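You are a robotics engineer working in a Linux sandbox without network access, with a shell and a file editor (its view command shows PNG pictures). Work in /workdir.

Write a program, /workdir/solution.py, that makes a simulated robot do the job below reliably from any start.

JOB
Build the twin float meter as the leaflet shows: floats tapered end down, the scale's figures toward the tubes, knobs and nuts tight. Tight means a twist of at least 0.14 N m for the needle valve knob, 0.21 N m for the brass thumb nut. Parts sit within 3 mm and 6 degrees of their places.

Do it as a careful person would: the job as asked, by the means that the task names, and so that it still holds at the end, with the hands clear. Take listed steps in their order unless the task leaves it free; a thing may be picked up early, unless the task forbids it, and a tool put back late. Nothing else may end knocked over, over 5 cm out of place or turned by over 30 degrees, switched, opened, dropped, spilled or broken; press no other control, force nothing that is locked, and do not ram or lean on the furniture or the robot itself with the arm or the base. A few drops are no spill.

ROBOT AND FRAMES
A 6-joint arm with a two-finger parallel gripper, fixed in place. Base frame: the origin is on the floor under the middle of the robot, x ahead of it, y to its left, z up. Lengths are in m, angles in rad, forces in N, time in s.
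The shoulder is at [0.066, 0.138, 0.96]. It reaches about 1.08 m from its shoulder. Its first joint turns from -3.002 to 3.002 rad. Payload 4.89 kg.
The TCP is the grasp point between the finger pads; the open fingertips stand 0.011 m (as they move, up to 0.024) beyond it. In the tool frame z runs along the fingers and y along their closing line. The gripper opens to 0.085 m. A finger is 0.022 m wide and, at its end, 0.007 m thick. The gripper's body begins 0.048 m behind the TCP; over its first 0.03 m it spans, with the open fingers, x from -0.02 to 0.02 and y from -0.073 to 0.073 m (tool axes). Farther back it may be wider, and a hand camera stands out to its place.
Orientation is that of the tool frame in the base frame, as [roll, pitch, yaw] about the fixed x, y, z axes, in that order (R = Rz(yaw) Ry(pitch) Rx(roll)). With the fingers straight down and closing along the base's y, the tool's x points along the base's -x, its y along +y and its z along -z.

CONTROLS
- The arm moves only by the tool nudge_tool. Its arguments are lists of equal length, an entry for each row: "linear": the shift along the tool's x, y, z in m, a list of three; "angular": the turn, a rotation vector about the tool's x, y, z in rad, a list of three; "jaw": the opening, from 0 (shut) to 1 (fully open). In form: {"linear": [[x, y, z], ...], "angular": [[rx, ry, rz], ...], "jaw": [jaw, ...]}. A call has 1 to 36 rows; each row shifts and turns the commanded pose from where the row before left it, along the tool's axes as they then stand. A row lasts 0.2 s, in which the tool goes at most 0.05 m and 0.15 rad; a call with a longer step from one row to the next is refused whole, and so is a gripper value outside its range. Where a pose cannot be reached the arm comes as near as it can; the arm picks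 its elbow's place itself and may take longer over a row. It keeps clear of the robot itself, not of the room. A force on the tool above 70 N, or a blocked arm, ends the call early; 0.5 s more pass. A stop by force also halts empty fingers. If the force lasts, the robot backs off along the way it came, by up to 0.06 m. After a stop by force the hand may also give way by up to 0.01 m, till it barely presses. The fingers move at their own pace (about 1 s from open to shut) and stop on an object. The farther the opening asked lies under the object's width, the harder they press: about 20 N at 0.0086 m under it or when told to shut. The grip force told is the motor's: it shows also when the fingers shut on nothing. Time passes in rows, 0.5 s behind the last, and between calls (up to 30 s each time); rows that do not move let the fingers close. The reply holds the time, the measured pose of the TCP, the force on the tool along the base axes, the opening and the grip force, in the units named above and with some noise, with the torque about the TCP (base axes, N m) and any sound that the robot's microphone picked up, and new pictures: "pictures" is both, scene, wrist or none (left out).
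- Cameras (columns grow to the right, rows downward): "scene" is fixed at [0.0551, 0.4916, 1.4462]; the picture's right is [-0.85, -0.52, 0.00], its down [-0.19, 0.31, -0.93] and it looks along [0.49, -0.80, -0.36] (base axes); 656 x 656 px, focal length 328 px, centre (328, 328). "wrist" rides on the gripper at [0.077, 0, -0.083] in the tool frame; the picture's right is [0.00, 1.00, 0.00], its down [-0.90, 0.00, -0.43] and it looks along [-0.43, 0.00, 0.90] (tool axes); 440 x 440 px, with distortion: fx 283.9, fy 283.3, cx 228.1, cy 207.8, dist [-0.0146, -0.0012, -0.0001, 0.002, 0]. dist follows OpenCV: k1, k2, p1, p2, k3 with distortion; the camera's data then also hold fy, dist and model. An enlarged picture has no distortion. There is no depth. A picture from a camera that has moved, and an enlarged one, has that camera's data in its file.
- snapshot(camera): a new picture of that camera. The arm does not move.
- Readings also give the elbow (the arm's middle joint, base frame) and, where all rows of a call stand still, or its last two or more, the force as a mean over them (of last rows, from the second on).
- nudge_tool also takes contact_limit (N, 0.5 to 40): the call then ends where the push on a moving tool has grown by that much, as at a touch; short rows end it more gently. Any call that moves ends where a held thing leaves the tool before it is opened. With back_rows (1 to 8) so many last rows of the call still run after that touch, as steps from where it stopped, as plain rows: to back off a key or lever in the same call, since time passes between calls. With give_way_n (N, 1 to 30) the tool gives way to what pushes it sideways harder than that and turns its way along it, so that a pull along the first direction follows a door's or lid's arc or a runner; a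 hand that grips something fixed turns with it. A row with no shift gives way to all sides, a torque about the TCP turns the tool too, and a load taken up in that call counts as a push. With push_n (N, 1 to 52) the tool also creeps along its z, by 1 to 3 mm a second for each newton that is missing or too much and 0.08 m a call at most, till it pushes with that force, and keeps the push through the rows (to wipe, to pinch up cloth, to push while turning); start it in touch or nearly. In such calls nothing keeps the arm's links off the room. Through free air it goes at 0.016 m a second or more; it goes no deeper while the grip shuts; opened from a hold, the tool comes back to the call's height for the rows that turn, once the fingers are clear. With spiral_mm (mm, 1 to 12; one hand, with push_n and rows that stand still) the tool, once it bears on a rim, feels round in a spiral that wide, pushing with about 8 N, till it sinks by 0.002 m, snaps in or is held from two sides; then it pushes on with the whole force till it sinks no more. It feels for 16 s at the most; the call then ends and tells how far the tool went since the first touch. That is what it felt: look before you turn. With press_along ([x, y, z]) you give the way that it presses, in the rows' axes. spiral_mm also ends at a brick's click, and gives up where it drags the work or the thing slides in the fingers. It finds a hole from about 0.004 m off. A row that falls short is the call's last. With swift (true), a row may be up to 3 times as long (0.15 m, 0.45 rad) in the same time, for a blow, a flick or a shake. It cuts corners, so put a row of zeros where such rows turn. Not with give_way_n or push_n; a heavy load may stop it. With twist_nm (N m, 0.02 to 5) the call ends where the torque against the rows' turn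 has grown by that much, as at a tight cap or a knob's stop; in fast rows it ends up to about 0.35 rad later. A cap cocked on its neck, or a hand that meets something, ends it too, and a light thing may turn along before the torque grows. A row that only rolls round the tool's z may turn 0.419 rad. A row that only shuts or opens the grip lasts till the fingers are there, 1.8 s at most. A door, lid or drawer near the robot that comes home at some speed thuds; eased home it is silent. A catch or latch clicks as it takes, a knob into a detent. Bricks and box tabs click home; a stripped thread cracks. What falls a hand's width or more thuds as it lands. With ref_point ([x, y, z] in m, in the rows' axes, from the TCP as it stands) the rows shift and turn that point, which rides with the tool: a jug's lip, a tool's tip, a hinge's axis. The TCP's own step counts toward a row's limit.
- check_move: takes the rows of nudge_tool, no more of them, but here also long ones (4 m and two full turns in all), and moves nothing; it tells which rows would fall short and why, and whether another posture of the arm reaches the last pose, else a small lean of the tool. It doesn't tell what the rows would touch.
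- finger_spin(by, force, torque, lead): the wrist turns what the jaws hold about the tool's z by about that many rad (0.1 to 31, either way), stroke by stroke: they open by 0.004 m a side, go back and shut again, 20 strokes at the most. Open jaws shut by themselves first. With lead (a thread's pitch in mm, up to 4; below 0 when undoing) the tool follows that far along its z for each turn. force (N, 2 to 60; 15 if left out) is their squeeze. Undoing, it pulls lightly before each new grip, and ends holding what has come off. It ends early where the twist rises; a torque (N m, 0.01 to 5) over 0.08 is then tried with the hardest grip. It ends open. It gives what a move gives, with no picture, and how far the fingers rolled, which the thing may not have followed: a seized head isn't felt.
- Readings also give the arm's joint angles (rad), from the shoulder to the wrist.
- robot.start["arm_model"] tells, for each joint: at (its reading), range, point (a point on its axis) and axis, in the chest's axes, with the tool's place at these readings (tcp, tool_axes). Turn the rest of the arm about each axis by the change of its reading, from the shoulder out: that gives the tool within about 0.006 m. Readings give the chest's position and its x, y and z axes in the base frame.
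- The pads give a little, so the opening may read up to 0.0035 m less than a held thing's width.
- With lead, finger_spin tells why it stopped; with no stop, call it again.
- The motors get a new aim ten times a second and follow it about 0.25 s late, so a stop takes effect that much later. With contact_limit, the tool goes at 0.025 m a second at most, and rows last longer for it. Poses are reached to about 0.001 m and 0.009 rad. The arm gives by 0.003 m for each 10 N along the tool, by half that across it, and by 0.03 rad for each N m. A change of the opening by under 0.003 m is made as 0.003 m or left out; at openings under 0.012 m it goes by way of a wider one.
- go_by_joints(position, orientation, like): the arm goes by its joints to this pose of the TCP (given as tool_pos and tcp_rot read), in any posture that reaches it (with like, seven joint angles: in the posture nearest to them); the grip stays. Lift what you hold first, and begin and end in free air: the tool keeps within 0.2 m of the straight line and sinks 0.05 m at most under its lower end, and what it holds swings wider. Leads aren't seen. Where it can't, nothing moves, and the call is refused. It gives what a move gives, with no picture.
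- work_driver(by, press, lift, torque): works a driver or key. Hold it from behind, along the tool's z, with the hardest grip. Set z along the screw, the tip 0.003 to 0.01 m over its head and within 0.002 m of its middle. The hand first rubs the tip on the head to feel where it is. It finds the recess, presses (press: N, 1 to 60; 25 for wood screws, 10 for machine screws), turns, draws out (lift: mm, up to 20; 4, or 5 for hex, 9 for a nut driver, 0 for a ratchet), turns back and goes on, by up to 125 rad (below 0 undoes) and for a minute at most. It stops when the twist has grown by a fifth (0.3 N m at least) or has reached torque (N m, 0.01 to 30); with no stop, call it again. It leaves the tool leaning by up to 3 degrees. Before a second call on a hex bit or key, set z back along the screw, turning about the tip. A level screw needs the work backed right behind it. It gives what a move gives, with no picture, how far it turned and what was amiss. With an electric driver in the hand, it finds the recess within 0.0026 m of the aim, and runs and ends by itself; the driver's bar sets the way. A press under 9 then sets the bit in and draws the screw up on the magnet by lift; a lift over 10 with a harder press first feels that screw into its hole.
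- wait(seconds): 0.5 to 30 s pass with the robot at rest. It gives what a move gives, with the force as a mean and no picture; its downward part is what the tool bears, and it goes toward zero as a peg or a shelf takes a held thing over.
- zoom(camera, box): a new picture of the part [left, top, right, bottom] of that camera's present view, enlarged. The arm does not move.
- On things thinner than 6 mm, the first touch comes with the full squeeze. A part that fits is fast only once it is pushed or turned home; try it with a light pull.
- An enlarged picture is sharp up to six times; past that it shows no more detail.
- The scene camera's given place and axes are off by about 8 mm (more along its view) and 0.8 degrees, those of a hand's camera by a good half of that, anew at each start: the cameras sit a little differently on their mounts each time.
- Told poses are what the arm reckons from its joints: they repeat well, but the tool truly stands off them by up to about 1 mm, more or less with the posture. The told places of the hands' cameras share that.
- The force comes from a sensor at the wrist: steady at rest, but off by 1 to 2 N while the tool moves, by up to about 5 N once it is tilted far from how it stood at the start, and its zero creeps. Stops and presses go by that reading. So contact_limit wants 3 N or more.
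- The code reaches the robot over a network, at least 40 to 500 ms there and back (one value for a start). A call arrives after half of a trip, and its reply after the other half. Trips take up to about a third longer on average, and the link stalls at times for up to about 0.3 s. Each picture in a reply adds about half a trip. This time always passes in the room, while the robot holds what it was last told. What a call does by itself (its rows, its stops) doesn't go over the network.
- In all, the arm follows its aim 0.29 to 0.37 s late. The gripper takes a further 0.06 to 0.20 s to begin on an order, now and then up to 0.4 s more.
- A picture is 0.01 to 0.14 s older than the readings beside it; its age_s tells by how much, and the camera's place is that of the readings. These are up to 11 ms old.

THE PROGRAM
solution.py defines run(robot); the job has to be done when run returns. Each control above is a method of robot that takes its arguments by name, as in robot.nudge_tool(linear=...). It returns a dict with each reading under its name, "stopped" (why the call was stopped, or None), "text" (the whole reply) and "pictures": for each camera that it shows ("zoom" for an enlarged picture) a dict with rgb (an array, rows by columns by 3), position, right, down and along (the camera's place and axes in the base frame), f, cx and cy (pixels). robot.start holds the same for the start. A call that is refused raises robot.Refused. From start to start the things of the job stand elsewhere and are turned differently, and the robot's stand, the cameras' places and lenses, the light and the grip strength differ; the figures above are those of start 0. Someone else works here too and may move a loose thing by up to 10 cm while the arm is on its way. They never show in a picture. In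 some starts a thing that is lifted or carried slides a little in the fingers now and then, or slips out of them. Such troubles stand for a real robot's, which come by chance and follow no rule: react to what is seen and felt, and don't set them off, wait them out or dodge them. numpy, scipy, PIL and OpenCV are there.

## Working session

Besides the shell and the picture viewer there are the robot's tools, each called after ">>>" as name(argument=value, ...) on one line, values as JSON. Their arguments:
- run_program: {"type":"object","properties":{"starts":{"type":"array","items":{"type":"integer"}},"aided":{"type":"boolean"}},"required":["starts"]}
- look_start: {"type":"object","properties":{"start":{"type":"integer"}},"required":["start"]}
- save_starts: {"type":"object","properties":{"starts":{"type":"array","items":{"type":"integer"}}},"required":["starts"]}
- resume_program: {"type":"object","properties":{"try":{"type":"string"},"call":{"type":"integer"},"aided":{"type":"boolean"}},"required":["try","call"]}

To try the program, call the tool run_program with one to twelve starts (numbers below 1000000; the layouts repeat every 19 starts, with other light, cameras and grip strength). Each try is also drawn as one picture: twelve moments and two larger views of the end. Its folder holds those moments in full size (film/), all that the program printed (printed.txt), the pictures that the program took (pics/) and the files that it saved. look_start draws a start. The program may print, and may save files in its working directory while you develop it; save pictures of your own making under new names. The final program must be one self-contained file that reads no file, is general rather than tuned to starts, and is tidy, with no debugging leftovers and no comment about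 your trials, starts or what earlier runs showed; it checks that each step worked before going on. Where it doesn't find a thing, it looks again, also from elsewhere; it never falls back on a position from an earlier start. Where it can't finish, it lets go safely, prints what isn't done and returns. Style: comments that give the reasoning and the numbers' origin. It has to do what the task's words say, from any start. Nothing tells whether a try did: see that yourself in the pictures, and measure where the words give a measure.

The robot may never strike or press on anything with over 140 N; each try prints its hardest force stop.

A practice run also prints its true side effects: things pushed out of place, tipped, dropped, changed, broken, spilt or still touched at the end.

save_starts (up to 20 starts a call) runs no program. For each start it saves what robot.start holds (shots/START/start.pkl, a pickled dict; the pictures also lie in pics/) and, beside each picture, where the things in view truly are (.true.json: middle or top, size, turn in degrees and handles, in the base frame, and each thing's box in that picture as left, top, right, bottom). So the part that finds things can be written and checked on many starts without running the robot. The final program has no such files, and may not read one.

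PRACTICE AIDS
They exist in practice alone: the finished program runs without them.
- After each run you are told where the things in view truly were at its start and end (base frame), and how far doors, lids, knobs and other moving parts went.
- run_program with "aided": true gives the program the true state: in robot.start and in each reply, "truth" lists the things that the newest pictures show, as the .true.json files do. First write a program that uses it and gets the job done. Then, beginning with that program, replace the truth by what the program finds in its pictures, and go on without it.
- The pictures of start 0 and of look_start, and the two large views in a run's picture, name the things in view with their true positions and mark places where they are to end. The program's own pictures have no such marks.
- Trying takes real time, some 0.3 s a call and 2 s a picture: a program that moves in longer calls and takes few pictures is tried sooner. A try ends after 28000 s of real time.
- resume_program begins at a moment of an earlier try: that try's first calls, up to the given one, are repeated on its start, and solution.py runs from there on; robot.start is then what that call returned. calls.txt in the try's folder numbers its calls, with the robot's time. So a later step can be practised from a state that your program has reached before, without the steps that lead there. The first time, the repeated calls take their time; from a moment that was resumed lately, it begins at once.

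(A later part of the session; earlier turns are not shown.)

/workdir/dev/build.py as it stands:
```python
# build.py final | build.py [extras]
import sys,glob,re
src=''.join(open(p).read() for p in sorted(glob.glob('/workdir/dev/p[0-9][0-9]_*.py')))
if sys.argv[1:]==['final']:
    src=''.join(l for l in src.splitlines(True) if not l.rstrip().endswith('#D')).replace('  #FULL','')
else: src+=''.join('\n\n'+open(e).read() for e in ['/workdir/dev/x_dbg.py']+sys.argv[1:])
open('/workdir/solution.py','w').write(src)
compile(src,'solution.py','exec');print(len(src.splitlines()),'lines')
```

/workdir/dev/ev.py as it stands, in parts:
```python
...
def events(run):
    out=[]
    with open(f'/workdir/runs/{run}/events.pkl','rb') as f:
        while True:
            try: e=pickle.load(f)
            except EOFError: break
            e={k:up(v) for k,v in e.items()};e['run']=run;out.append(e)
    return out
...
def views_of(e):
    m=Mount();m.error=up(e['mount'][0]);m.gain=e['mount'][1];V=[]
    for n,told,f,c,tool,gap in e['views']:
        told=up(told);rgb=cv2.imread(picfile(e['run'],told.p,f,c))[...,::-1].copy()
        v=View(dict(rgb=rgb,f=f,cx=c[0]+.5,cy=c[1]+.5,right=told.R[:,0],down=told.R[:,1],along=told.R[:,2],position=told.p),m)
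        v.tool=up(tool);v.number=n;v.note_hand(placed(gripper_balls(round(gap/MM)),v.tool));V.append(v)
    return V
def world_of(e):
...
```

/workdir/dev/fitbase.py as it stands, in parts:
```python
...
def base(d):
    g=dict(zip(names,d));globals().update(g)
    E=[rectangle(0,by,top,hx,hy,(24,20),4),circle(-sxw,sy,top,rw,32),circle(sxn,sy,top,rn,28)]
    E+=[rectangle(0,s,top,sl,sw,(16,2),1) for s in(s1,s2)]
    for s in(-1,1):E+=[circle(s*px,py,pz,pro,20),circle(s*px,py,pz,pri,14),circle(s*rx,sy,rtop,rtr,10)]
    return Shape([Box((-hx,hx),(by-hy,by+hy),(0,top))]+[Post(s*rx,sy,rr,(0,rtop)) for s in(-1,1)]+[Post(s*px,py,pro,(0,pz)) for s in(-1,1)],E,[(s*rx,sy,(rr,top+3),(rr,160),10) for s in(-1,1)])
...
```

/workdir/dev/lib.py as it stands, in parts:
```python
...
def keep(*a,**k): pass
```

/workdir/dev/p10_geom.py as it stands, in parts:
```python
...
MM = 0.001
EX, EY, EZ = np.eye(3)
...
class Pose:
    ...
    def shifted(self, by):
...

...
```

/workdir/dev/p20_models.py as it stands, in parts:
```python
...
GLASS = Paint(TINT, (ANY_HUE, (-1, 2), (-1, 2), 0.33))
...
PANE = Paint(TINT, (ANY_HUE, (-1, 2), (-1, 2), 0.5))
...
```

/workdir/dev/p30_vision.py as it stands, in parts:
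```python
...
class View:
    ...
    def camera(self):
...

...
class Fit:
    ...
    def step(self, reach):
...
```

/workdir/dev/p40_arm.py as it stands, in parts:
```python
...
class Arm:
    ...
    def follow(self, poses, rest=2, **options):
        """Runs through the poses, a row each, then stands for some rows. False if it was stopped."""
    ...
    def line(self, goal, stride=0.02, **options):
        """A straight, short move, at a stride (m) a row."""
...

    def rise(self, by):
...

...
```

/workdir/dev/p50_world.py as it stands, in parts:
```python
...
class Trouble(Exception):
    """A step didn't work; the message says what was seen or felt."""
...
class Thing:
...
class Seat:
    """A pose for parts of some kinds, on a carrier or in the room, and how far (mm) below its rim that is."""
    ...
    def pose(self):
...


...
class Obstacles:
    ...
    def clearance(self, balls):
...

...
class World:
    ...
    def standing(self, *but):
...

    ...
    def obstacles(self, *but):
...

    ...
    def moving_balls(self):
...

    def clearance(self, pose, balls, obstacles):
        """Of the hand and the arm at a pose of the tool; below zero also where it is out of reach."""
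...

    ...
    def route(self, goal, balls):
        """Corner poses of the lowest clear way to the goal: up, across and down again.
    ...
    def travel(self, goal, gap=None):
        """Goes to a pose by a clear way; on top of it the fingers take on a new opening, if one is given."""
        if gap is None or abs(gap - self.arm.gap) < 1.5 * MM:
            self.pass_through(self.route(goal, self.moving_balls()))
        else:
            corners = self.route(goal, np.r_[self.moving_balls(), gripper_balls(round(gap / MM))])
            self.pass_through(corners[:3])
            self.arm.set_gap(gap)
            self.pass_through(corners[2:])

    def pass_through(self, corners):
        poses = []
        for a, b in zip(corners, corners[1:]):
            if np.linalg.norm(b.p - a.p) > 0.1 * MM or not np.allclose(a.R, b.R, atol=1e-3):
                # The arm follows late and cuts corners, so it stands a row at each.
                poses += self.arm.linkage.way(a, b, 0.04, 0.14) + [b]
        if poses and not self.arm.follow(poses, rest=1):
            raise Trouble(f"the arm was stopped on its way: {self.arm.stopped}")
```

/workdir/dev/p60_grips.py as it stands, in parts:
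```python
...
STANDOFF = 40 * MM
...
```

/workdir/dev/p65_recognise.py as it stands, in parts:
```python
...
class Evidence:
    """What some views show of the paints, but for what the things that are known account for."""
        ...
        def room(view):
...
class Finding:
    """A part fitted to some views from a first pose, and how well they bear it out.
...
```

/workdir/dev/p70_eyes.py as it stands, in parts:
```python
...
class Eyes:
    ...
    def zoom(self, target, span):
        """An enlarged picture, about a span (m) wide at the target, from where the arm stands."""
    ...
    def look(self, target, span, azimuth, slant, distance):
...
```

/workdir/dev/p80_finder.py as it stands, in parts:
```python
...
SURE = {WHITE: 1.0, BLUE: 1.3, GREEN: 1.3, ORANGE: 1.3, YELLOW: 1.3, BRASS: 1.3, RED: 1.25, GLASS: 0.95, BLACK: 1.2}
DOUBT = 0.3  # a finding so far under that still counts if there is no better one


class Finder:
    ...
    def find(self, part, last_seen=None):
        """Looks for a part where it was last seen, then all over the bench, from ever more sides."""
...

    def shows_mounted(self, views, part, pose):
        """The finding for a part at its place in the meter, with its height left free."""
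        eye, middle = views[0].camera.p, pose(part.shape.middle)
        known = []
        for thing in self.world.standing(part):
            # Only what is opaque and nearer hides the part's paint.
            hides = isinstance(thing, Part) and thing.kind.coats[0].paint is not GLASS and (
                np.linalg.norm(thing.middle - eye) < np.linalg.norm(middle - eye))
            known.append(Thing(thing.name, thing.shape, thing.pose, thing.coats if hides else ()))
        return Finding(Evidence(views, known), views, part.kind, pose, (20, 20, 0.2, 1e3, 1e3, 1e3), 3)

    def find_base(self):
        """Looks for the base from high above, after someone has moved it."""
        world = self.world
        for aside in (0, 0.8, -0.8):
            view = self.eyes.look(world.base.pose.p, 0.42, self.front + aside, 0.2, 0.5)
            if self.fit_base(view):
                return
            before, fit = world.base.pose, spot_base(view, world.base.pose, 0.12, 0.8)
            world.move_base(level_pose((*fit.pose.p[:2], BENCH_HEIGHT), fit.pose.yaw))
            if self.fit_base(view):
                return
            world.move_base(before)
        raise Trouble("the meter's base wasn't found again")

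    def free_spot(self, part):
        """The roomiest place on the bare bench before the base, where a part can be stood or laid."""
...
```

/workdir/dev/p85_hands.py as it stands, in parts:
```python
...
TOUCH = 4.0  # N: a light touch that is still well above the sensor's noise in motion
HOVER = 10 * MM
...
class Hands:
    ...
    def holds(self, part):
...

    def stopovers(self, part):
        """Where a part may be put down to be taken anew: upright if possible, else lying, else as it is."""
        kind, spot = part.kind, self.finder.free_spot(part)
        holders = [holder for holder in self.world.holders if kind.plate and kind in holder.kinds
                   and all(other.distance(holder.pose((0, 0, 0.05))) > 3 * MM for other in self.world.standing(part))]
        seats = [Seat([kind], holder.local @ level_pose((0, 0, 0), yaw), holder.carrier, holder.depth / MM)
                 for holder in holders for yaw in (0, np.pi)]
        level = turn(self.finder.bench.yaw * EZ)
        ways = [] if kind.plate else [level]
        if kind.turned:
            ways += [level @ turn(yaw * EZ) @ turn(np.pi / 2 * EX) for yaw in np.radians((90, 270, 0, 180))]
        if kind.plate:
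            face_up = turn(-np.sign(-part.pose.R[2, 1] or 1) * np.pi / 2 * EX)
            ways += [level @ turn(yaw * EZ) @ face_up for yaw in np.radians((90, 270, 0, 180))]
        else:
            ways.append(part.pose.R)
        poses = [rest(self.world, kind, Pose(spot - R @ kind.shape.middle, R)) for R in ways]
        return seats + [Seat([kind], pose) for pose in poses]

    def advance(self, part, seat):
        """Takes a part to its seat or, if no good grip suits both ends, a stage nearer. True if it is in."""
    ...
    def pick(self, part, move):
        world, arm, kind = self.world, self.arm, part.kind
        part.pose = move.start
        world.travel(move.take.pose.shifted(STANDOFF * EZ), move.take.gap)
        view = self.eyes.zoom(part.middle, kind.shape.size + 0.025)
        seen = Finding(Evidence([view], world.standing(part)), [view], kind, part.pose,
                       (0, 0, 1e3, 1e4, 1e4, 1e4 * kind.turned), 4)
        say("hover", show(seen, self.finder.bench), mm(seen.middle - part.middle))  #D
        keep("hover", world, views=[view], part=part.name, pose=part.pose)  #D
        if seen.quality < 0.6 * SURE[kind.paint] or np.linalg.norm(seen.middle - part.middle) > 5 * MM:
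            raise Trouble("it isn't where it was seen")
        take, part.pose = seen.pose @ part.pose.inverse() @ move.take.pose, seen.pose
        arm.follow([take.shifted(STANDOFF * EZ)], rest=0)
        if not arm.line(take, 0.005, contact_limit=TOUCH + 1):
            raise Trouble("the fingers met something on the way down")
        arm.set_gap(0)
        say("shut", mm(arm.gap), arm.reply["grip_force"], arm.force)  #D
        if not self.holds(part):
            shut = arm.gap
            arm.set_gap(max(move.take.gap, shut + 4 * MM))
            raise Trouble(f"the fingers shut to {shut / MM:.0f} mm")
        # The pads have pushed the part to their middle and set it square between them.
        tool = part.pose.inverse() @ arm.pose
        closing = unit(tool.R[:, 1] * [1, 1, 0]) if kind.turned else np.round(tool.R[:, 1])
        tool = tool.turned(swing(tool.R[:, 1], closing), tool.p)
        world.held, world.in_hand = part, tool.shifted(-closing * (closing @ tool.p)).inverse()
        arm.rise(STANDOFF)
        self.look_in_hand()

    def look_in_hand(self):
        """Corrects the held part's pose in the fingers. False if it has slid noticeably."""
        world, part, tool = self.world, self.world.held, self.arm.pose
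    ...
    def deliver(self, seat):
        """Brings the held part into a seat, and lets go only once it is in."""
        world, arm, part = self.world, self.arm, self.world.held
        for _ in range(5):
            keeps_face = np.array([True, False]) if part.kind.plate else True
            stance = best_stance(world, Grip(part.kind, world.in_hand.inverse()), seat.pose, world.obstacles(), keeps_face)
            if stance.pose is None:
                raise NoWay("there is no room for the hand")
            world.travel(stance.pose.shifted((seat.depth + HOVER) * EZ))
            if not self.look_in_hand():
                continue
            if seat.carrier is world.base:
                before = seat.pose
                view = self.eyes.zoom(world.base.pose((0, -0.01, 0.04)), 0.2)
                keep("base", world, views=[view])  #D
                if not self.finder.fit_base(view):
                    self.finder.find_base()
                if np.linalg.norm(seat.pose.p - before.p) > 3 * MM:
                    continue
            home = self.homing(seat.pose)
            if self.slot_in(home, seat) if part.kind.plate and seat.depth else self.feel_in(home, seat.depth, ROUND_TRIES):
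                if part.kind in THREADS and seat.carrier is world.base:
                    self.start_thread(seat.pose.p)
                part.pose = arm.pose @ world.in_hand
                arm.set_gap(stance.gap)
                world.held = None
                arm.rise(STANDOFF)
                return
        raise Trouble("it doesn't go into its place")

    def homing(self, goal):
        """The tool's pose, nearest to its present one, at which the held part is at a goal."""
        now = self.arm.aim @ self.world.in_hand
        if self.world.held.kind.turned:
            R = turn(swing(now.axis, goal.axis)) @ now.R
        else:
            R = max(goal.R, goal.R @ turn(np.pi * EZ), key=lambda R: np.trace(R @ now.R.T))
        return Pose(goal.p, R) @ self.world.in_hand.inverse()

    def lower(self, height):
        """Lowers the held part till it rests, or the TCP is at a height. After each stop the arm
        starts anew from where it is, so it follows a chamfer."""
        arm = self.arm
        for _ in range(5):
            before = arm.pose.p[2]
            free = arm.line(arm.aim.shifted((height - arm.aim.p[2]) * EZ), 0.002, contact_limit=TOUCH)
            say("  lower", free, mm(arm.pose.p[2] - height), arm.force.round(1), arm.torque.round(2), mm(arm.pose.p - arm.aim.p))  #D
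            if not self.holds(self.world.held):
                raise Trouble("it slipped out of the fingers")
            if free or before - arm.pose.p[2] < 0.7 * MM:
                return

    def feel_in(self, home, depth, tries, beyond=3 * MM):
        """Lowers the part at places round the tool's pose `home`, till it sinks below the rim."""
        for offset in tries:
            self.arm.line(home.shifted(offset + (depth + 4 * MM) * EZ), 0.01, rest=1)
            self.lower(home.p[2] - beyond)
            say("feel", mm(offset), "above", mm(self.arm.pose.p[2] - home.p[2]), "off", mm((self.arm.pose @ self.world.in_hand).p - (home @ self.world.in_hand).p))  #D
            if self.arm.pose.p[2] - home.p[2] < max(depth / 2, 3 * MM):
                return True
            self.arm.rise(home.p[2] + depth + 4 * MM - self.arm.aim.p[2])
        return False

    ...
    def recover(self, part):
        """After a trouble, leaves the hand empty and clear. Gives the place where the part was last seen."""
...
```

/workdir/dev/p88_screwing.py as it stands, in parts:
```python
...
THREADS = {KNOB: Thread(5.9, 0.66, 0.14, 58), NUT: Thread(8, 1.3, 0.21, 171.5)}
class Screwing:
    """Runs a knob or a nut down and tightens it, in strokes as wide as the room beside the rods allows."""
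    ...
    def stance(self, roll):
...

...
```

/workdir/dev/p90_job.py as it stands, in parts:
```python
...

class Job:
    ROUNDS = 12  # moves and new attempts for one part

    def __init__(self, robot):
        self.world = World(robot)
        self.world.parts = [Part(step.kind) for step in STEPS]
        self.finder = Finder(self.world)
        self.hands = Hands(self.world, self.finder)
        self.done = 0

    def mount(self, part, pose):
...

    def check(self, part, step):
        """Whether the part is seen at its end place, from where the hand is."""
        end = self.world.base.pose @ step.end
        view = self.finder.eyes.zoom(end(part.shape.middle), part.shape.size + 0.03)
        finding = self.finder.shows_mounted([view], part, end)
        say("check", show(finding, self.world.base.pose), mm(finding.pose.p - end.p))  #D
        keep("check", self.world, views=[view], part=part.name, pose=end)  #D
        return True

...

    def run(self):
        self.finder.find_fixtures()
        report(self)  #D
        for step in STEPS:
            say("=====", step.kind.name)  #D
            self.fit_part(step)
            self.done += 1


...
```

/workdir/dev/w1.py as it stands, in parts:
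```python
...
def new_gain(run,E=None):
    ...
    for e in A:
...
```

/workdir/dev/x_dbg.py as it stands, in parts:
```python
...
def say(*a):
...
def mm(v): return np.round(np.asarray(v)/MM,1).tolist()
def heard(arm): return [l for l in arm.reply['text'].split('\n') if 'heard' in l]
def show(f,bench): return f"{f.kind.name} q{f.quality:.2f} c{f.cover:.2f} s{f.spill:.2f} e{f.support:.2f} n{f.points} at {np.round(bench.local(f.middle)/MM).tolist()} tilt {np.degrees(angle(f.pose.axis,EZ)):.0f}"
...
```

```bash
cd /workdir; for r in 0 3 13; do echo "--- $r"; grep " end \|DONE" runs/013_start$r/log.txt | cut -c1-150; done;  awk '/===== scale/{f=1} /===== head/{f=0} f' runs/013_start0/log.txt | cut -c1-190 | grep -v "  lower"
```

```text
--- 0
   586  297 slot end True [39.6, 0.5, 9.9] [ 1.8 -0.1  0.4]
   704  371 slot end True [39.5, 2.5, 9.9] [ 0.7  0.9 -0.2]
   870  475 DONE 15 cpu 106
   884  480 end wide tube bush [-22.6, 8.5, 41.0] [0.772, 0.79] 0
   884  480 end wide sight tube [-22.6, 8.5, 90.0] [0.78, 0.88] 0
   884  480 end wide float [-22.6, 8.5, 51.0] [0.78, 0.803] 0
   884  480 end wide float stop [-22.6, 8.5, 142.0] [0.872, 0.892] 0
   884  480 end narrow tube bush [22.0, 7.6, 41.0] [0.772, 0.79] 0
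   884  480 end narrow sight tube [21.3, 8.3, 90.0] [0.78, 0.88] 0
   884  480 end narrow float [21.3, 8.3, 51.0] [0.78, 0.803] 0
   884  480 end narrow float stop [22.0, 7.6, 142.0] [0.872, 0.892] 0
   884  480 end scale plate [0.2, 33.8, 76.0] [0.764, 0.868] 0
   884  480 end splash guard [-0.0, -18.5, 76.0] [0.764, 0.868] 0
   884  480 end head block [-0.7, 7.7, 160.0] [0.892, 0.908] 0
   884  480 end needle valve knob [33.8, -45.5, 62.0] [0.787, 0.817] 0
   884  480 end brass thumb nut [-54.4, 7.9, 183.0] [0.915, 0.93] 0
   884  480 end needle valve knob [-34.1, -45.2, 62.0] [0.787, 0.817] 0
   884  480 end brass thumb nut [53.1, 7.5, 183.0] [0.915, 0.93] 0
   884  480 end tube parts tray [-257.6, -54.3, 8.0] [0.74, 0.756] 0
--- 3
   678  338 slot end True [39.9, 0.3, 10.1] [0.3 0.  0.1]
  1282  756 slot end False [44.3, -2.9, 10.0] [ 1.3  1.  -0.3]
  1341  782 slot end True [39.5, 0.0, 10.5] [ 1.7  1.5 -0.5]
  1454  843 DONE 15 cpu 112
  1464  848 end wide tube bush [-22.5, 9.0, 41.0] [0.772, 0.79] 0
  1464  848 end wide sight tube [-22.5, 9.0, 90.0] [0.78, 0.88] 0
  1464  848 end wide float [-22.5, 9.0, 51.0] [0.78, 0.803] 0
  1464  848 end wide float stop [-22.5, 9.0, 142.0] [0.872, 0.892] 0
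  1464  848 end narrow tube bush [21.3, 7.3, 41.0] [0.772, 0.79] 0
  1464  848 end narrow sight tube [21.4, 8.7, 90.0] [0.78, 0.88] 1
  1464  848 end narrow float [21.4, 8.8, 51.0] [0.78, 0.803] 0
  1464  848 end narrow float stop [22.8, 8.7, 142.0] [0.872, 0.892] 1
  1464  848 end scale plate [0.3, 34.3, 76.0] [0.764, 0.868] 0
  1464  848 end splash guard [-0.0, -18.0, 76.0] [0.764, 0.868] 0
  1464  848 end head block [-0.6, 8.2, 160.0] [0.892, 0.908] 0
  1464  848 end needle valve knob [-34.8, -43.9, 62.0] [0.787, 0.817] 0
  1464  848 end brass thumb nut [53.2, 7.8, 183.0] [0.915, 0.93] 0
  1464  848 end needle valve knob [33.1, -44.4, 62.0] [0.787, 0.817] 0
  1464  848 end brass thumb nut [-54.3, 8.5, 183.0] [0.915, 0.93] 0
  1464  848 end float meter base [-0.6, -0.3, 92.0] [0.74, 0.924] 0
--- 13
   589  293 slot end True [40.3, 0.2, 9.5] [1.2 1.3 0.2]
   744  386 slot end False [44.5, -0.2, 10.5] [1.4 0.7 0.2]
   891  467 slot end False [44.2, 2.3, 10.0] [1.1 0.3 0.6]
  1041  548 slot end True [39.6, -0.3, 9.6] [2.3 2.2 0.2]
  1253  661 DONE 15 cpu 140
  1268  666 end wide tube bush [-23.4, 8.6, 41.0] [0.772, 0.79] 0
  1268  666 end wide sight tube [-24.1, 9.4, 90.0] [0.78, 0.88] 0
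  1268  666 end wide float [-24.8, 8.7, 51.0] [0.78, 0.803] 0
  1268  666 end wide float stop [-24.1, 9.4, 142.0] [0.872, 0.892] 0
  1268  666 end narrow tube bush [21.2, 7.5, 41.0] [0.772, 0.79] 0
  1268  666 end narrow sight tube [21.2, 7.5, 90.0] [0.78, 0.88] 0
  1268  666 end narrow float [20.4, 6.8, 51.0] [0.78, 0.803] 0
  1268  666 end narrow float stop [21.2, 7.5, 142.0] [0.872, 0.892] 0
  1268  666 end scale plate [-0.5, 33.9, 76.0] [0.764, 0.868] 0
  1268  666 end splash guard [-1.0, -17.0, 76.0] [0.764, 0.868] 0
  1268  666 end head block [-1.5, 7.7, 160.0] [0.892, 0.908] 0
  1268  666 end needle valve knob [32.0, -44.9, 62.0] [0.787, 0.817] 0
  1268  666 end brass thumb nut [53.0, 8.0, 183.0] [0.915, 0.93] 0
  1268  666 end needle valve knob [-35.9, -44.3, 62.0] [0.787, 0.817] 0
  1268  666 end brass thumb nut [-55.2, 8.2, 183.0] [0.915, 0.93] 0
  1268  666 end tube parts tray [-259.4, -52.2, 8.0] [0.74, 0.756] 0
   557  282 ===== scale plate
   557  282 plan seat 0.43 grip [-0.0, -1.6, 98.9] 10 slant 10
   566  286 hover scale plate q1.51 c0.86 s0.00 e0.65 n75 at [240.0, 86.0, 56.0] tilt 1 [0.1, 0.4, -0.0]
   572  289 shut 80.0 19.5 [ 0.2 -1.2  0.7]
   574  291 inhand 0.65 86 [0.58, 0.52, 0.58, 0.38, 0.36] True [0.2, -0.0, 0.1] [-0.2  0.3 -0.1] gap 80.0
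   579  293 inhand 0.65 60 [0.58, 0.64, 0.46, 0.42, 0.4] True [-0.8, 0.2, -0.1] [-0.  -0.3  0.1] gap 80.0
   579  294 base [0.4, -0.9, -0.0] -0.05 0.76 122
   584  296 feel [0.0, 0.0, 0.0] above -0.2 off [0.5, -0.3, -0.2]
   586  297 slot end True [39.6, 0.5, 9.9] [ 1.8 -0.1  0.4]
   588  298 righted False [ 0.3 -1.3 -0.3] [ 0.15  0.03 -0.02] [0.1, -0.1, 10.0]
   592  300 slot above -0.5
   596  303 check scale plate q0.72 c0.17 s0.06 e0.62 n45 at [0.0, 34.0, 75.0] tilt 0 [-0.0, -0.0, -0.7]
   596  303 ===== splash guard
   596  303 plan seat 0.99 grip [0.0, 1.0, 95.9] 10 slant 10
   606  306 hover splash guard q1.41 c0.89 s0.00 e0.52 n74 at [240.0, 29.0, 56.0] tilt 0 [-0.0, 1.6, -0.0]
   612  309 shut 80.0 19.6 [-0.4 -0.4  3.6]
   614  311 inhand 0.64 85 [0.5, 0.32, 0.68, 0.43, 0.57] True [-0.2, -0.7, -0.1] [-0.1  0.3  0.2] gap 80.0
   624  314 inhand 0.37 79 [0.51, 0.47, 0.51, 0.46, 0.5] False [5.5, 2.1, -0.2] [-0.4  4.1 -0.2] gap 80.0
   628  316 inhand 0.39 79 [0.66, 0.71, 0.43, 0.43, 0.45] False [-9.1, -0.9, -0.4] [ 0.  -7.5 -0.1] gap 80.0
   632  318 inhand 0.7 82 [0.5, 0.53, 0.5, 0.25, 0.36] True [1.3, -0.5, -0.1] [ 0.   0.7 -0.1] gap 80.0
   632  319 base [0.0, 0.1, 0.0] 0.01 0.93 78
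   637  322 feel [0.0, 0.0, 0.0] above 6.7 off [0.5, -0.3, 6.7]
   642  326 feel [0.3, -0.3, 0.0] above 6.9 off [0.3, -1.1, 6.9]
   647  330 feel [-0.3, 0.3, -0.0] above 6.8 off [-0.6, 0.9, 6.8]
   653  334 feel [0.0, 0.0, 0.0] above 6.6 off [-0.2, -0.1, 6.6]
   658  338 feel [0.6, -0.6, 0.0] above 7.2 off [1.1, -0.6, 7.3]
   664  342 feel [-0.6, 0.6, -0.0] above 6.9 off [-0.7, 0.7, 6.9]
   669  346 feel [0.1, -0.1, 0.0] above 6.6 off [0.4, -0.8, 6.5]
   674  350 feel [-0.1, 0.1, -0.0] above 7.0 off [0.1, 0.4, 7.0]
   680  354 feel [1.0, -1.0, 0.0] above 6.6 off [0.1, -0.9, 6.6]
   685  358 feel [-1.0, 1.0, -0.0] above 6.8 off [-1.1, 1.3, 6.8]
   690  362 feel [0.5, -0.5, 0.0] above 7.0 off [1.1, -0.4, 7.0]
   696  366 feel [-0.5, 0.5, -0.0] above 6.8 off [-1.1, 0.1, 6.8]
   702  370 feel [1.3, -1.3, 0.0] above -0.1 off [1.9, -1.4, -0.1]
   704  371 slot end True [39.5, 2.5, 9.9] [ 0.7  0.9 -0.2]
   706  372 righted False [-0.3 -0.1 -0.2] [-0.03 -0.06  0.03] [0.4, 2.2, 9.8]
   710  374 slot above 0.9
   713  377 check splash guard q1.55 c0.89 s0.00 e0.66 n72 at [-0.0, -18.0, 75.0] tilt 0 [0.0, -0.0, -0.6]
```

```bash
cd /workdir; python3 - <<'E'
import re
def sub(path, old, new):
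    s=open(path).read(); assert s.count(old)==1,(path,old,s.count(old)); open(path,'w').write(s.replace(old,new))
H='dev/p85_hands.py'
sub(H,'''    def stopovers(self, part):''','''    def check_hold(self):
        if not self.holds(self.world.held):
            raise Trouble("it slipped out of the fingers")

    def stopovers(self, part):''')
sub(H,'''        arm.rise(STANDOFF)
        self.look_in_hand()
''','''        arm.rise(STANDOFF)
        self.check_hold()
        if not kind.plate:
            self.look_in_hand()
''')
sub(H,'''        if not self.holds(part):
            raise Trouble("it slipped out of the fingers")
        shape, was''','''        self.check_hold()
        shape, was''')
sub(H,'''            world.travel(stance.pose.shifted((seat.depth + HOVER) * EZ))
            if not self.look_in_hand():
                continue
''','''            hover = stance.pose.shifted((seat.depth + HOVER) * EZ)
            # Before the lines of a slot a plate's edges are easily mistaken, so it is looked at elsewhere.
            world.travel(self.over_bench(hover) if slotted else hover)
            if not self.look_in_hand():
                continue
            if slotted:
                world.travel(hover)
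''')
sub(H,'''        world, arm, part = self.world, self.arm, self.world.held
        for _ in range(5):
            keeps_face = np.array([True, False]) if part.kind.plate else True
''','''        world, arm, part = self.world, self.arm, self.world.held
        slotted = part.kind.plate and seat.depth > 0
        keeps_face = np.array([True, False]) if part.kind.plate else True
        for _ in range(5):
''')
sub(H,'''if part.kind.plate and seat.depth else self.feel_in''','''if slotted else self.feel_in''')
sub(H,'''    def homing(self, goal):''','''    def over_bench(self, pose):
        """The tool's pose shifted to where the held part hangs low over the bare bench, if there is room."""
        world = self.world
        shift = self.finder.free_spot(world.held) - (pose @ world.in_hand).p
        poses = (pose.shifted(shift + height * EZ) for height in np.arange(0.025, 0.2, 0.025))
        return next((p for p in poses if world.clearance(p, world.moving_balls(), world.obstacles()) > 10 * MM), pose)

    def homing(self, goal):''')
sub(H,'''    def lower(self, height):
        """Lowers the held part till it rests, or the TCP is at a height. After each stop the arm
        starts anew from where it is, so it follows a chamfer."""
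        arm = self.arm
        for _ in range(5):
            before = arm.pose.p[2]
            free = arm.line(arm.aim.shifted((height - arm.aim.p[2]) * EZ), 0.002, contact_limit=TOUCH)
''','''    def lower(self, height, force=TOUCH):
        """Lowers the held part till it rests, or the TCP is at a height. After each stop the arm
        starts anew from where it is, so it follows a chamfer."""
        arm = self.arm
        for _ in range(8):
            before = arm.pose.p[2]
            free = arm.line(arm.aim.shifted((height - arm.aim.p[2]) * EZ), 0.002, contact_limit=force)
''')
sub(H,'''            if not self.holds(self.world.held):
                raise Trouble("it slipped out of the fingers")
            if free or''','''            self.check_hold()
            if free or''')
sub(H,'''        for offset in tries:
            self.arm.line(home.shifted(offset + (depth + 4 * MM) * EZ), 0.01, rest=1)
            self.lower(home.p[2] - beyond)
''','''        arm = self.arm
        for offset in tries:
            arm.line(home.shifted(offset + (depth + 4 * MM) * EZ), 0.01, rest=1)
            self.lower(home.p[2] - beyond)
            if 3 * MM < arm.pose.p[2] - home.p[2] < depth - 8 * MM:
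                # It is in, but binds on a long way down, as the head does on the rods.
                self.lower(home.p[2] - beyond, 2 * TOUCH)
''')
sub(H,'''            if self.arm.pose.p[2] - home.p[2] < max(depth / 2, 3 * MM):
                return True
            self.arm.rise(home.p[2] + depth + 4 * MM - self.arm.aim.p[2])
''','''            if arm.pose.p[2] - home.p[2] < max(depth / 2, depth - 8 * MM, 3 * MM):
                return True
            arm.rise(home.p[2] + depth + 4 * MM - arm.aim.p[2])
''')
W='dev/p50_world.py'
sub(W,'''        """Goes to a pose by a clear way; on top of it the fingers take on a new opening, if one is given."""
        if gap is None or abs(gap - self.arm.gap) < 1.5 * MM:
''','''        """Goes to a pose by a clear way; on top of it the fingers take on a new opening, if one is given."""
        if self.held is not None:
            # The part may have slid in the fingers, so it comes down slowly and stops at a touch.
            corners = self.route(goal, self.moving_balls())
            self.pass_through(corners[:3])
            self.pass_through(corners[2:], contact_limit=8)
        elif gap is None or abs(gap - self.arm.gap) < 1.5 * MM:
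''')
sub(W,'''    def pass_through(self, corners):''','''    def pass_through(self, corners, **options):''')
sub(W,'''self.arm.follow(poses, rest=1):''','''self.arm.follow(poses, rest=1, **options):''')
E
grep -n "Any call that moves" -r . --include=*.txt -l | head -2; grep -h "STOPPED\|TROUBLE" runs/013*/log.txt | cut -c1-220
```

```text
   755  399 TROUBLE it isn't where it was seen []
   482  241 TROUBLE the fingers shut to 0 mm []
   730  380 STOPPED stopped in row 12: the force on the tool passed its limit at 75 N (the readings are from after the stop); the commanded pose is now the measured one
   730  380 TROUBLE the arm was stopped on its way: stopped in row 12: the force on the tool passed its limit at 75 N (the readings are from after the stop); the commanded pose is now the measured one []
  1061  558 TROUBLE it isn't where it was seen []
  1152  610 TROUBLE it isn't where it was seen []
  1206  636 TROUBLE it isn't where it was seen []
   518  256 STOPPED stopped in row 7: the held thing left the tool; the commanded pose is now the measured one
   518  256 TROUBLE it slipped out of the fingers []
   623  306 STOPPED stopped in row 7: the held thing left the tool; the commanded pose is now the measured one
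   623  306 TROUBLE it slipped out of the fingers []
  1002  558 TROUBLE it doesn't go into its place []
```

```bash
cd /workdir; python3 - <<'E'
def sub(path, old, new):
    s=open(path).read(); assert s.count(old)==1,(path,old,s.count(old)); open(path,'w').write(s.replace(old,new))
J='dev/p90_job.py'
s=open(J).read()
a=s.index('    def check(self, part, step):'); b=s.index('    def run(self):')
s=s[:a]+'''    def glance(self, part, step):
        """Whether the part shows at its end place, from where the hand is."""
        end = self.world.base.pose @ step.end
        view = self.finder.eyes.zoom(end(part.shape.middle), part.shape.size + 0.03)
        keep("check", self.world, views=[view], part=part.name, pose=end)  #D
        pose = self.finder.mounted_pose([view], part, [end])
        return pose is not None and pose.p[2] - end.p[2] < TOLERANCE

    def examine(self, part, step):
        """How far above its end place close looks from two sides show the part; infinite if they don't show it."""
        self.finder.find_base()
        end = self.world.base.pose @ step.end
        way = step.release.p[2] + step.depth * MM - step.end.p[2]
        views = []
        for aside in (0.6, -0.6):
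            with contextlib.suppress(NoWay):
                views.append(self.finder.eyes.look(end(part.shape.middle) + way / 2 * EZ, part.shape.size + way + 0.03,
                                                   self.finder.front + aside, 0.8, 0.32))
        keep("examine", self.world, views=views, part=part.name, pose=end)  #D
        pose = self.finder.mounted_pose(views, part, [end.shifted(up * EZ) for up in np.arange(0, way + 3 * MM, 5 * MM)])
        return np.inf if pose is None else pose.p[2] - end.p[2]

    def locate(self, part, step, last_seen):
        """Finds a part anew. If it was lost at its seat, it may have gone in, wholly or part of the way."""
        end = self.world.base.pose @ step.end
        near = last_seen is not None and np.linalg.norm((last_seen - end.p)[:2]) < 0.04
        above = self.examine(part, step) if near else np.inf
        if above < TOLERANCE + (THREADS[part.kind].travel if part.kind in THREADS else 0):
            self.mount(part, step.end)
        elif np.isfinite(above):
            part.pose = self.world.base.pose @ step.end.shifted(above * EZ)
        elif not self.finder.find(part, last_seen):
            raise Trouble("it wasn't found")

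    def finish(self, part, step):
        if part.kind in THREADS:
            self.mount(part, step.release)
            Screwing(self.hands, part).run()
        self.mount(part, step.end)
        if not self.glance(part, step) and self.examine(part, step) > TOLERANCE:
            raise Trouble("it isn't seen in its place")

    def fit_part(self, step):
        world, seat = self.world, Seat([step.kind], step.release, self.world.base, step.depth)
        part = min((p for p in world.parts if p.kind is step.kind and p.on_base is None),
                   key=lambda p: np.inf if p.pose is None else np.linalg.norm(p.middle - seat.pose.p))
        last_seen, complaint = None, "it took too many moves"
        for _ in range(self.ROUNDS):
            if part.pose is None:
                self.locate(part, step, last_seen)
            try:
                if part.on_base is not None or self.hands.advance(part, seat):
                    return self.finish(part, step)
                last_seen = part.middle
            except Trouble as trouble:
                complaint = str(trouble)
                print(f"{part.name}: {complaint}")
                say("TROUBLE", complaint, heard(world.arm))  #D
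                part.on_base = None
                last_seen = self.hands.recover(part)
            part.pose = None
        raise Trouble(complaint)

'''+s[b:]
s=s.replace('''

class Job:''','''
TOLERANCE = 3 * MM


class Job:''')
open(J,'w').write(s)
F='dev/p80_finder.py'
s=open(F).read()
a=s.index('    def shows_mounted('); b=s.index('    def find_base(self):')
s=s[:a]+'''    def mounted_pose(self, views, part, poses):
        """The pose near one of some poses in the meter at which the views show a part, if they do."""
        if not views:
            return None
        eye, middle = np.mean([view.camera.p for view in views], 0), poses[0](part.shape.middle)
        known = []
        for thing in self.world.standing(part):
            # Only what is opaque and nearer hides the part's paint.
            hides = isinstance(thing, Part) and thing.kind.coats[0].paint not in (GLASS, PANE) and (
                np.linalg.norm(thing.middle - eye) < np.linalg.norm(middle - eye))
            known.append(Thing(thing.name, thing.shape, thing.pose, thing.coats if hides else ()))
        evidence = Evidence(views, known)
        best = max((Finding(evidence, views, part.kind, pose, (5, 5, 0.2, 1e3, 1e3, 1e3), 3) for pose in poses),
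                   key=lambda finding: finding.quality)
        say("mounted", len(views), show(best, self.world.base.pose), mm(best.pose.p - poses[0].p))  #D
        return best.pose if best.quality > IN_PLACE * SURE[part.kind.paint] else None

'''+s[b:]
s=s.replace('''DOUBT = 0.3  # a finding so far under that still counts if there is no better one
''','''DOUBT = 0.3  # a finding so far under that still counts if there is no better one
IN_PLACE = 0.5  # the share of that quality that is asked of a part in the meter, where others hide much of it
''')
open(F,'w').write(s)
E
cat > dev/w2.py <<'E'
__name__='x';exec(open('/workdir/dev/w1.py').read())
# right-case and wrong-case qualities of the glance
def fin(w):
    f=Finder.__new__(Finder);f.world=w;return f
import io
for run in sys.argv[1:]:
    A=events(run);g=new_gain(run,A);print(run)
    for i,e in enumerate(A):
        if e['tag']=='check':
            V=views_of(e);V[0].mount.gain=g;w=world_of(e)
            part=min([p for p in w.parts if p.name==e['part']],key=lambda p:np.linalg.norm(p.pose.p-e['pose'].p))
            fin(w).mounted_pose(V,part,[e['pose']])
            b=[x for x in A[:i] if x['tag']=='base'][-1]
            V=views_of(b);V[0].mount.gain=g
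            print('      NEG',end=' ');fin(w).mounted_pose(V,part,[e['pose']])
E
OMP_NUM_THREADS=1 python3 dev/w2.py 013_start0 013_start13 | cut -c1-130
```

```text
013_start0
mounted 1 needle valve knob q1.62 c0.95 s0.00 e0.66 n112 at [-34.0, -45.0, 63.0] tilt 0 [-0.5, 0.0, 1.1]
      NEG mounted 1 needle valve knob q0.41 c0.20 s0.00 e0.21 n81 at [-34.0, -45.0, 63.0] tilt 0 [-0.0, -0.1, 1.4]
mounted 1 needle valve knob q1.67 c0.95 s0.00 e0.72 n112 at [34.0, -45.0, 62.0] tilt 0 [-0.1, 0.0, 0.7]
      NEG mounted 1 needle valve knob q0.50 c0.33 s0.00 e0.18 n78 at [34.0, -45.0, 62.0] tilt 0 [0.0, -0.1, 0.8]
mounted 1 wide tube bush q1.76 c0.95 s0.00 e0.81 n175 at [-22.0, 8.0, 42.0] tilt 0 [0.2, -0.2, 0.8]
      NEG mounted 1 wide tube bush q0.89 c0.80 s0.15 e0.24 n160 at [-22.0, 8.0, 42.0] tilt 0 [0.2, -0.1, 1.1]
mounted 1 narrow tube bush q1.68 c0.87 s0.00 e0.81 n125 at [22.0, 8.0, 41.0] tilt 0 [-0.4, 0.0, 0.0]
      NEG mounted 1 narrow tube bush q0.68 c0.61 s0.10 e0.17 n143 at [22.0, 8.0, 44.0] tilt 0 [0.2, -0.2, 3.1]
mounted 1 wide sight tube q1.02 c0.84 s0.12 e0.31 n131 at [-22.0, 9.0, 90.0] tilt 0 [0.4, -0.4, 0.0]
      NEG mounted 1 wide sight tube q0.60 c0.83 s0.46 e0.23 n123 at [-22.0, 8.0, 96.0] tilt 0 [-0.0, -0.6, 5.6]
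mounted 1 narrow sight tube q1.06 c0.97 s0.37 e0.47 n224 at [22.0, 8.0, 90.0] tilt 0 [0.2, -0.2, 0.0]
      NEG mounted 1 narrow sight tube q0.65 c0.97 s0.66 e0.34 n211 at [22.0, 8.0, 95.0] tilt 0 [0.0, -0.4, 4.6]
mounted 1 wide float q1.26 c0.77 s0.00 e0.49 n120 at [-22.0, 9.0, 52.0] tilt 0 [0.5, -0.3, 0.5]
      NEG mounted 1 wide float q0.27 c0.00 s0.00 e0.27 n120 at [-22.0, 8.0, 51.0] tilt 0 [0.2, 0.0, -0.6]
mounted 1 narrow float q1.29 c0.82 s0.02 e0.49 n108 at [22.0, 8.0, 52.0] tilt 0 [-0.3, -0.0, 0.7]
      NEG mounted 1 narrow float q0.25 c0.00 s0.00 e0.25 n110 at [22.0, 8.0, 53.0] tilt 0 [-0.0, -0.1, 1.7]
mounted 1 wide float stop q1.68 c0.96 s0.00 e0.72 n116 at [-22.0, 8.0, 143.0] tilt 0 [-0.0, -0.0, 0.8]
      NEG mounted 1 wide float stop q0.60 c0.72 s0.39 e0.27 n94 at [-22.0, 8.0, 144.0] tilt 0 [-0.1, -0.1, 2.3]
mounted 1 narrow float stop q1.71 c0.96 s0.00 e0.75 n104 at [22.0, 8.0, 143.0] tilt 0 [0.2, -0.1, 0.7]
      NEG mounted 1 narrow float stop q0.90 c0.61 s0.03 e0.33 n59 at [22.0, 8.0, 146.0] tilt 0 [-0.0, -0.3, 4.4]
mounted 1 scale plate q0.71 c0.28 s0.10 e0.54 n45 at [0.0, 34.0, 76.0] tilt 0 [-0.1, -0.2, -0.1]
      NEG mounted 1 scale plate q0.26 c0.18 s0.16 e0.24 n33 at [-0.0, 34.0, 74.0] tilt 0 [-0.1, 0.1, -1.9]
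mounted 1 splash guard q1.66 c0.86 s0.00 e0.80 n72 at [0.0, -18.0, 76.0] tilt 0 [0.0, -0.0, -0.1]
      NEG mounted 1 splash guard q0.24 c0.00 s0.00 e0.24 n70 at [0.0, -18.0, 75.0] tilt 0 [-0.2, -0.0, -0.8]
mounted 1 head block q1.27 c0.88 s0.04 e0.43 n87 at [0.0, 8.0, 160.0] tilt 0 [-0.4, 0.2, 0.5]
      NEG mounted 1 head block q0.22 c0.88 s0.74 e0.08 n58 at [0.0, 8.0, 161.0] tilt 0 [-0.1, -0.1, 0.6]
mounted 1 brass thumb nut q1.63 c0.87 s0.00 e0.76 n136 at [-54.0, 8.0, 183.0] tilt 0 [-0.3, 0.2, -0.5]
      NEG mounted 1 brass thumb nut q0.75 c0.48 s0.00 e0.27 n62 at [-54.0, 8.0, 188.0] tilt 0 [0.3, -0.2, 4.9]
mounted 1 brass thumb nut q1.62 c0.84 s0.01 e0.78 n136 at [54.0, 8.0, 183.0] tilt 0 [-0.1, 0.2, -0.5]
      NEG mounted 1 brass thumb nut q0.29 c0.14 s0.00 e0.15 n69 at [54.0, 8.0, 183.0] tilt 0 [-0.1, 0.0, -0.9]
013_start13
mounted 1 needle valve knob q1.66 c0.92 s0.00 e0.74 n112 at [-34.0, -45.0, 62.0] tilt 0 [-0.4, 0.1, 0.5]
      NEG mounted 1 needle valve knob q0.54 c0.32 s0.00 e0.22 n89 at [-34.0, -45.0, 61.0] tilt 0 [-0.1, 0.1, -0.8]
mounted 1 needle valve knob q1.68 c0.96 s0.00 e0.73 n112 at [34.0, -45.0, 63.0] tilt 0 [-0.1, -0.1, 0.9]
      NEG mounted 1 needle valve knob q0.60 c0.39 s0.00 e0.22 n93 at [34.0, -45.0, 61.0] tilt 0 [-0.1, -0.0, -0.8]
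mounted 1 wide tube bush q1.71 c0.95 s0.00 e0.77 n175 at [-22.0, 8.0, 41.0] tilt 0 [-0.1, 0.1, 0.2]
      NEG mounted 1 wide tube bush q0.88 c0.78 s0.18 e0.28 n153 at [-22.0, 8.0, 44.0] tilt 0 [0.3, -0.2, 2.8]
mounted 1 narrow tube bush q1.59 c0.82 s0.00 e0.77 n150 at [22.0, 8.0, 42.0] tilt 0 [0.4, -0.1, 1.2]
      NEG mounted 1 narrow tube bush q0.56 c0.50 s0.16 e0.22 n120 at [22.0, 8.0, 41.0] tilt 0 [-0.0, 0.0, 0.0]
mounted 1 wide sight tube q1.35 c0.92 s0.09 e0.52 n228 at [-22.0, 8.0, 91.0] tilt 0 [0.2, -0.1, 0.5]
      NEG mounted 1 wide sight tube q0.96 c0.91 s0.14 e0.19 n210 at [-22.0, 7.0, 92.0] tilt 0 [-0.4, 1.0, 2.4]
mounted 1 narrow sight tube q1.06 c0.96 s0.38 e0.47 n229 at [22.0, 7.0, 91.0] tilt 0 [-0.6, 0.2, 0.6]
      NEG mounted 1 narrow sight tube q0.57 c0.96 s0.67 e0.28 n207 at [22.0, 9.0, 95.0] tilt 0 [0.8, -0.8, 4.8]
mounted 1 wide float q1.17 c0.75 s0.00 e0.42 n119 at [-23.0, 9.0, 51.0] tilt 0 [1.2, -0.4, -0.7]
      NEG mounted 1 wide float q0.30 c0.00 s0.00 e0.30 n118 at [-22.0, 8.0, 52.0] tilt 0 [-0.1, 0.1, 0.8]
mounted 1 narrow float q1.07 c0.77 s0.07 e0.37 n106 at [22.0, 7.0, 50.0] tilt 0 [-0.8, 0.4, -1.2]
      NEG mounted 1 narrow float q0.29 c0.00 s0.00 e0.29 n113 at [22.0, 8.0, 53.0] tilt 0 [0.1, -0.2, 1.2]
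mounted 1 wide float stop q1.72 c0.94 s0.00 e0.78 n118 at [-22.0, 8.0, 143.0] tilt 0 [0.3, -0.1, 0.9]
      NEG mounted 1 wide float stop q0.55 c0.70 s0.37 e0.21 n100 at [-22.0, 8.0, 145.0] tilt 0 [-0.1, -0.2, 3.4]
mounted 1 narrow float stop q1.72 c0.92 s0.00 e0.80 n104 at [22.0, 8.0, 143.0] tilt 0 [-0.1, 0.1, 0.7]
      NEG mounted 1 narrow float stop q0.68 c0.61 s0.09 e0.16 n67 at [22.0, 8.0, 146.0] tilt 0 [-0.0, -0.3, 4.3]
mounted 1 scale plate q0.89 c0.39 s0.18 e0.67 n38 at [0.0, 34.0, 76.0] tilt 0 [-0.1, -0.1, -0.2]
      NEG mounted 1 scale plate q0.21 c0.42 s0.39 e0.22 n26 at [0.0, 34.0, 73.0] tilt 0 [-0.1, 0.1, -2.5]
mounted 1 splash guard q1.56 c0.88 s0.02 e0.70 n70 at [-0.0, -18.0, 73.0] tilt 0 [-0.0, 0.1, -3.1]
      NEG mounted 1 splash guard q0.28 c0.00 s0.00 e0.28 n67 at [-0.0, -18.0, 79.0] tilt 0 [0.0, 0.1, 2.6]
mounted 1 head block q1.50 c0.88 s0.08 e0.70 n89 at [-0.0, 7.0, 160.0] tilt 0 [-0.4, 0.5, -0.0]
      NEG mounted 1 head block q0.23 c0.78 s0.66 e0.11 n59 at [0.0, 8.0, 160.0] tilt 0 [-0.0, 0.0, 0.4]
mounted 1 brass thumb nut q1.74 c0.88 s0.00 e0.87 n136 at [-54.0, 8.0, 183.0] tilt 0 [-0.0, 0.1, 0.0]
      NEG mounted 1 brass thumb nut q0.45 c0.27 s0.00 e0.23 n41 at [-54.0, 8.0, 187.0] tilt 0 [0.2, -0.2, 4.1]
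mounted 1 brass thumb nut q1.61 c0.83 s0.01 e0.79 n136 at [54.0, 8.0, 182.0] tilt 0 [-0.1, 0.3, -1.1]
      NEG mounted 1 brass thumb nut q0.18 c0.00 s0.00 e0.20 n41 at [54.0, 8.0, 184.0] tilt 0 [0.0, -0.0, 0.2]
```

```bash
cd /workdir; cat > dev/x_exam.py <<'E'
_finish=Job.finish
def finish(self,part,step):
    _finish(self,part,step)
    say('forced examine',mm(self.examine(part,step)))
Job.finish=finish
E
python3 dev/build.py dev/x_exam.py; python3 -m pyflakes solution.py 2>/dev/null | head
```

```text
2368 lines
```

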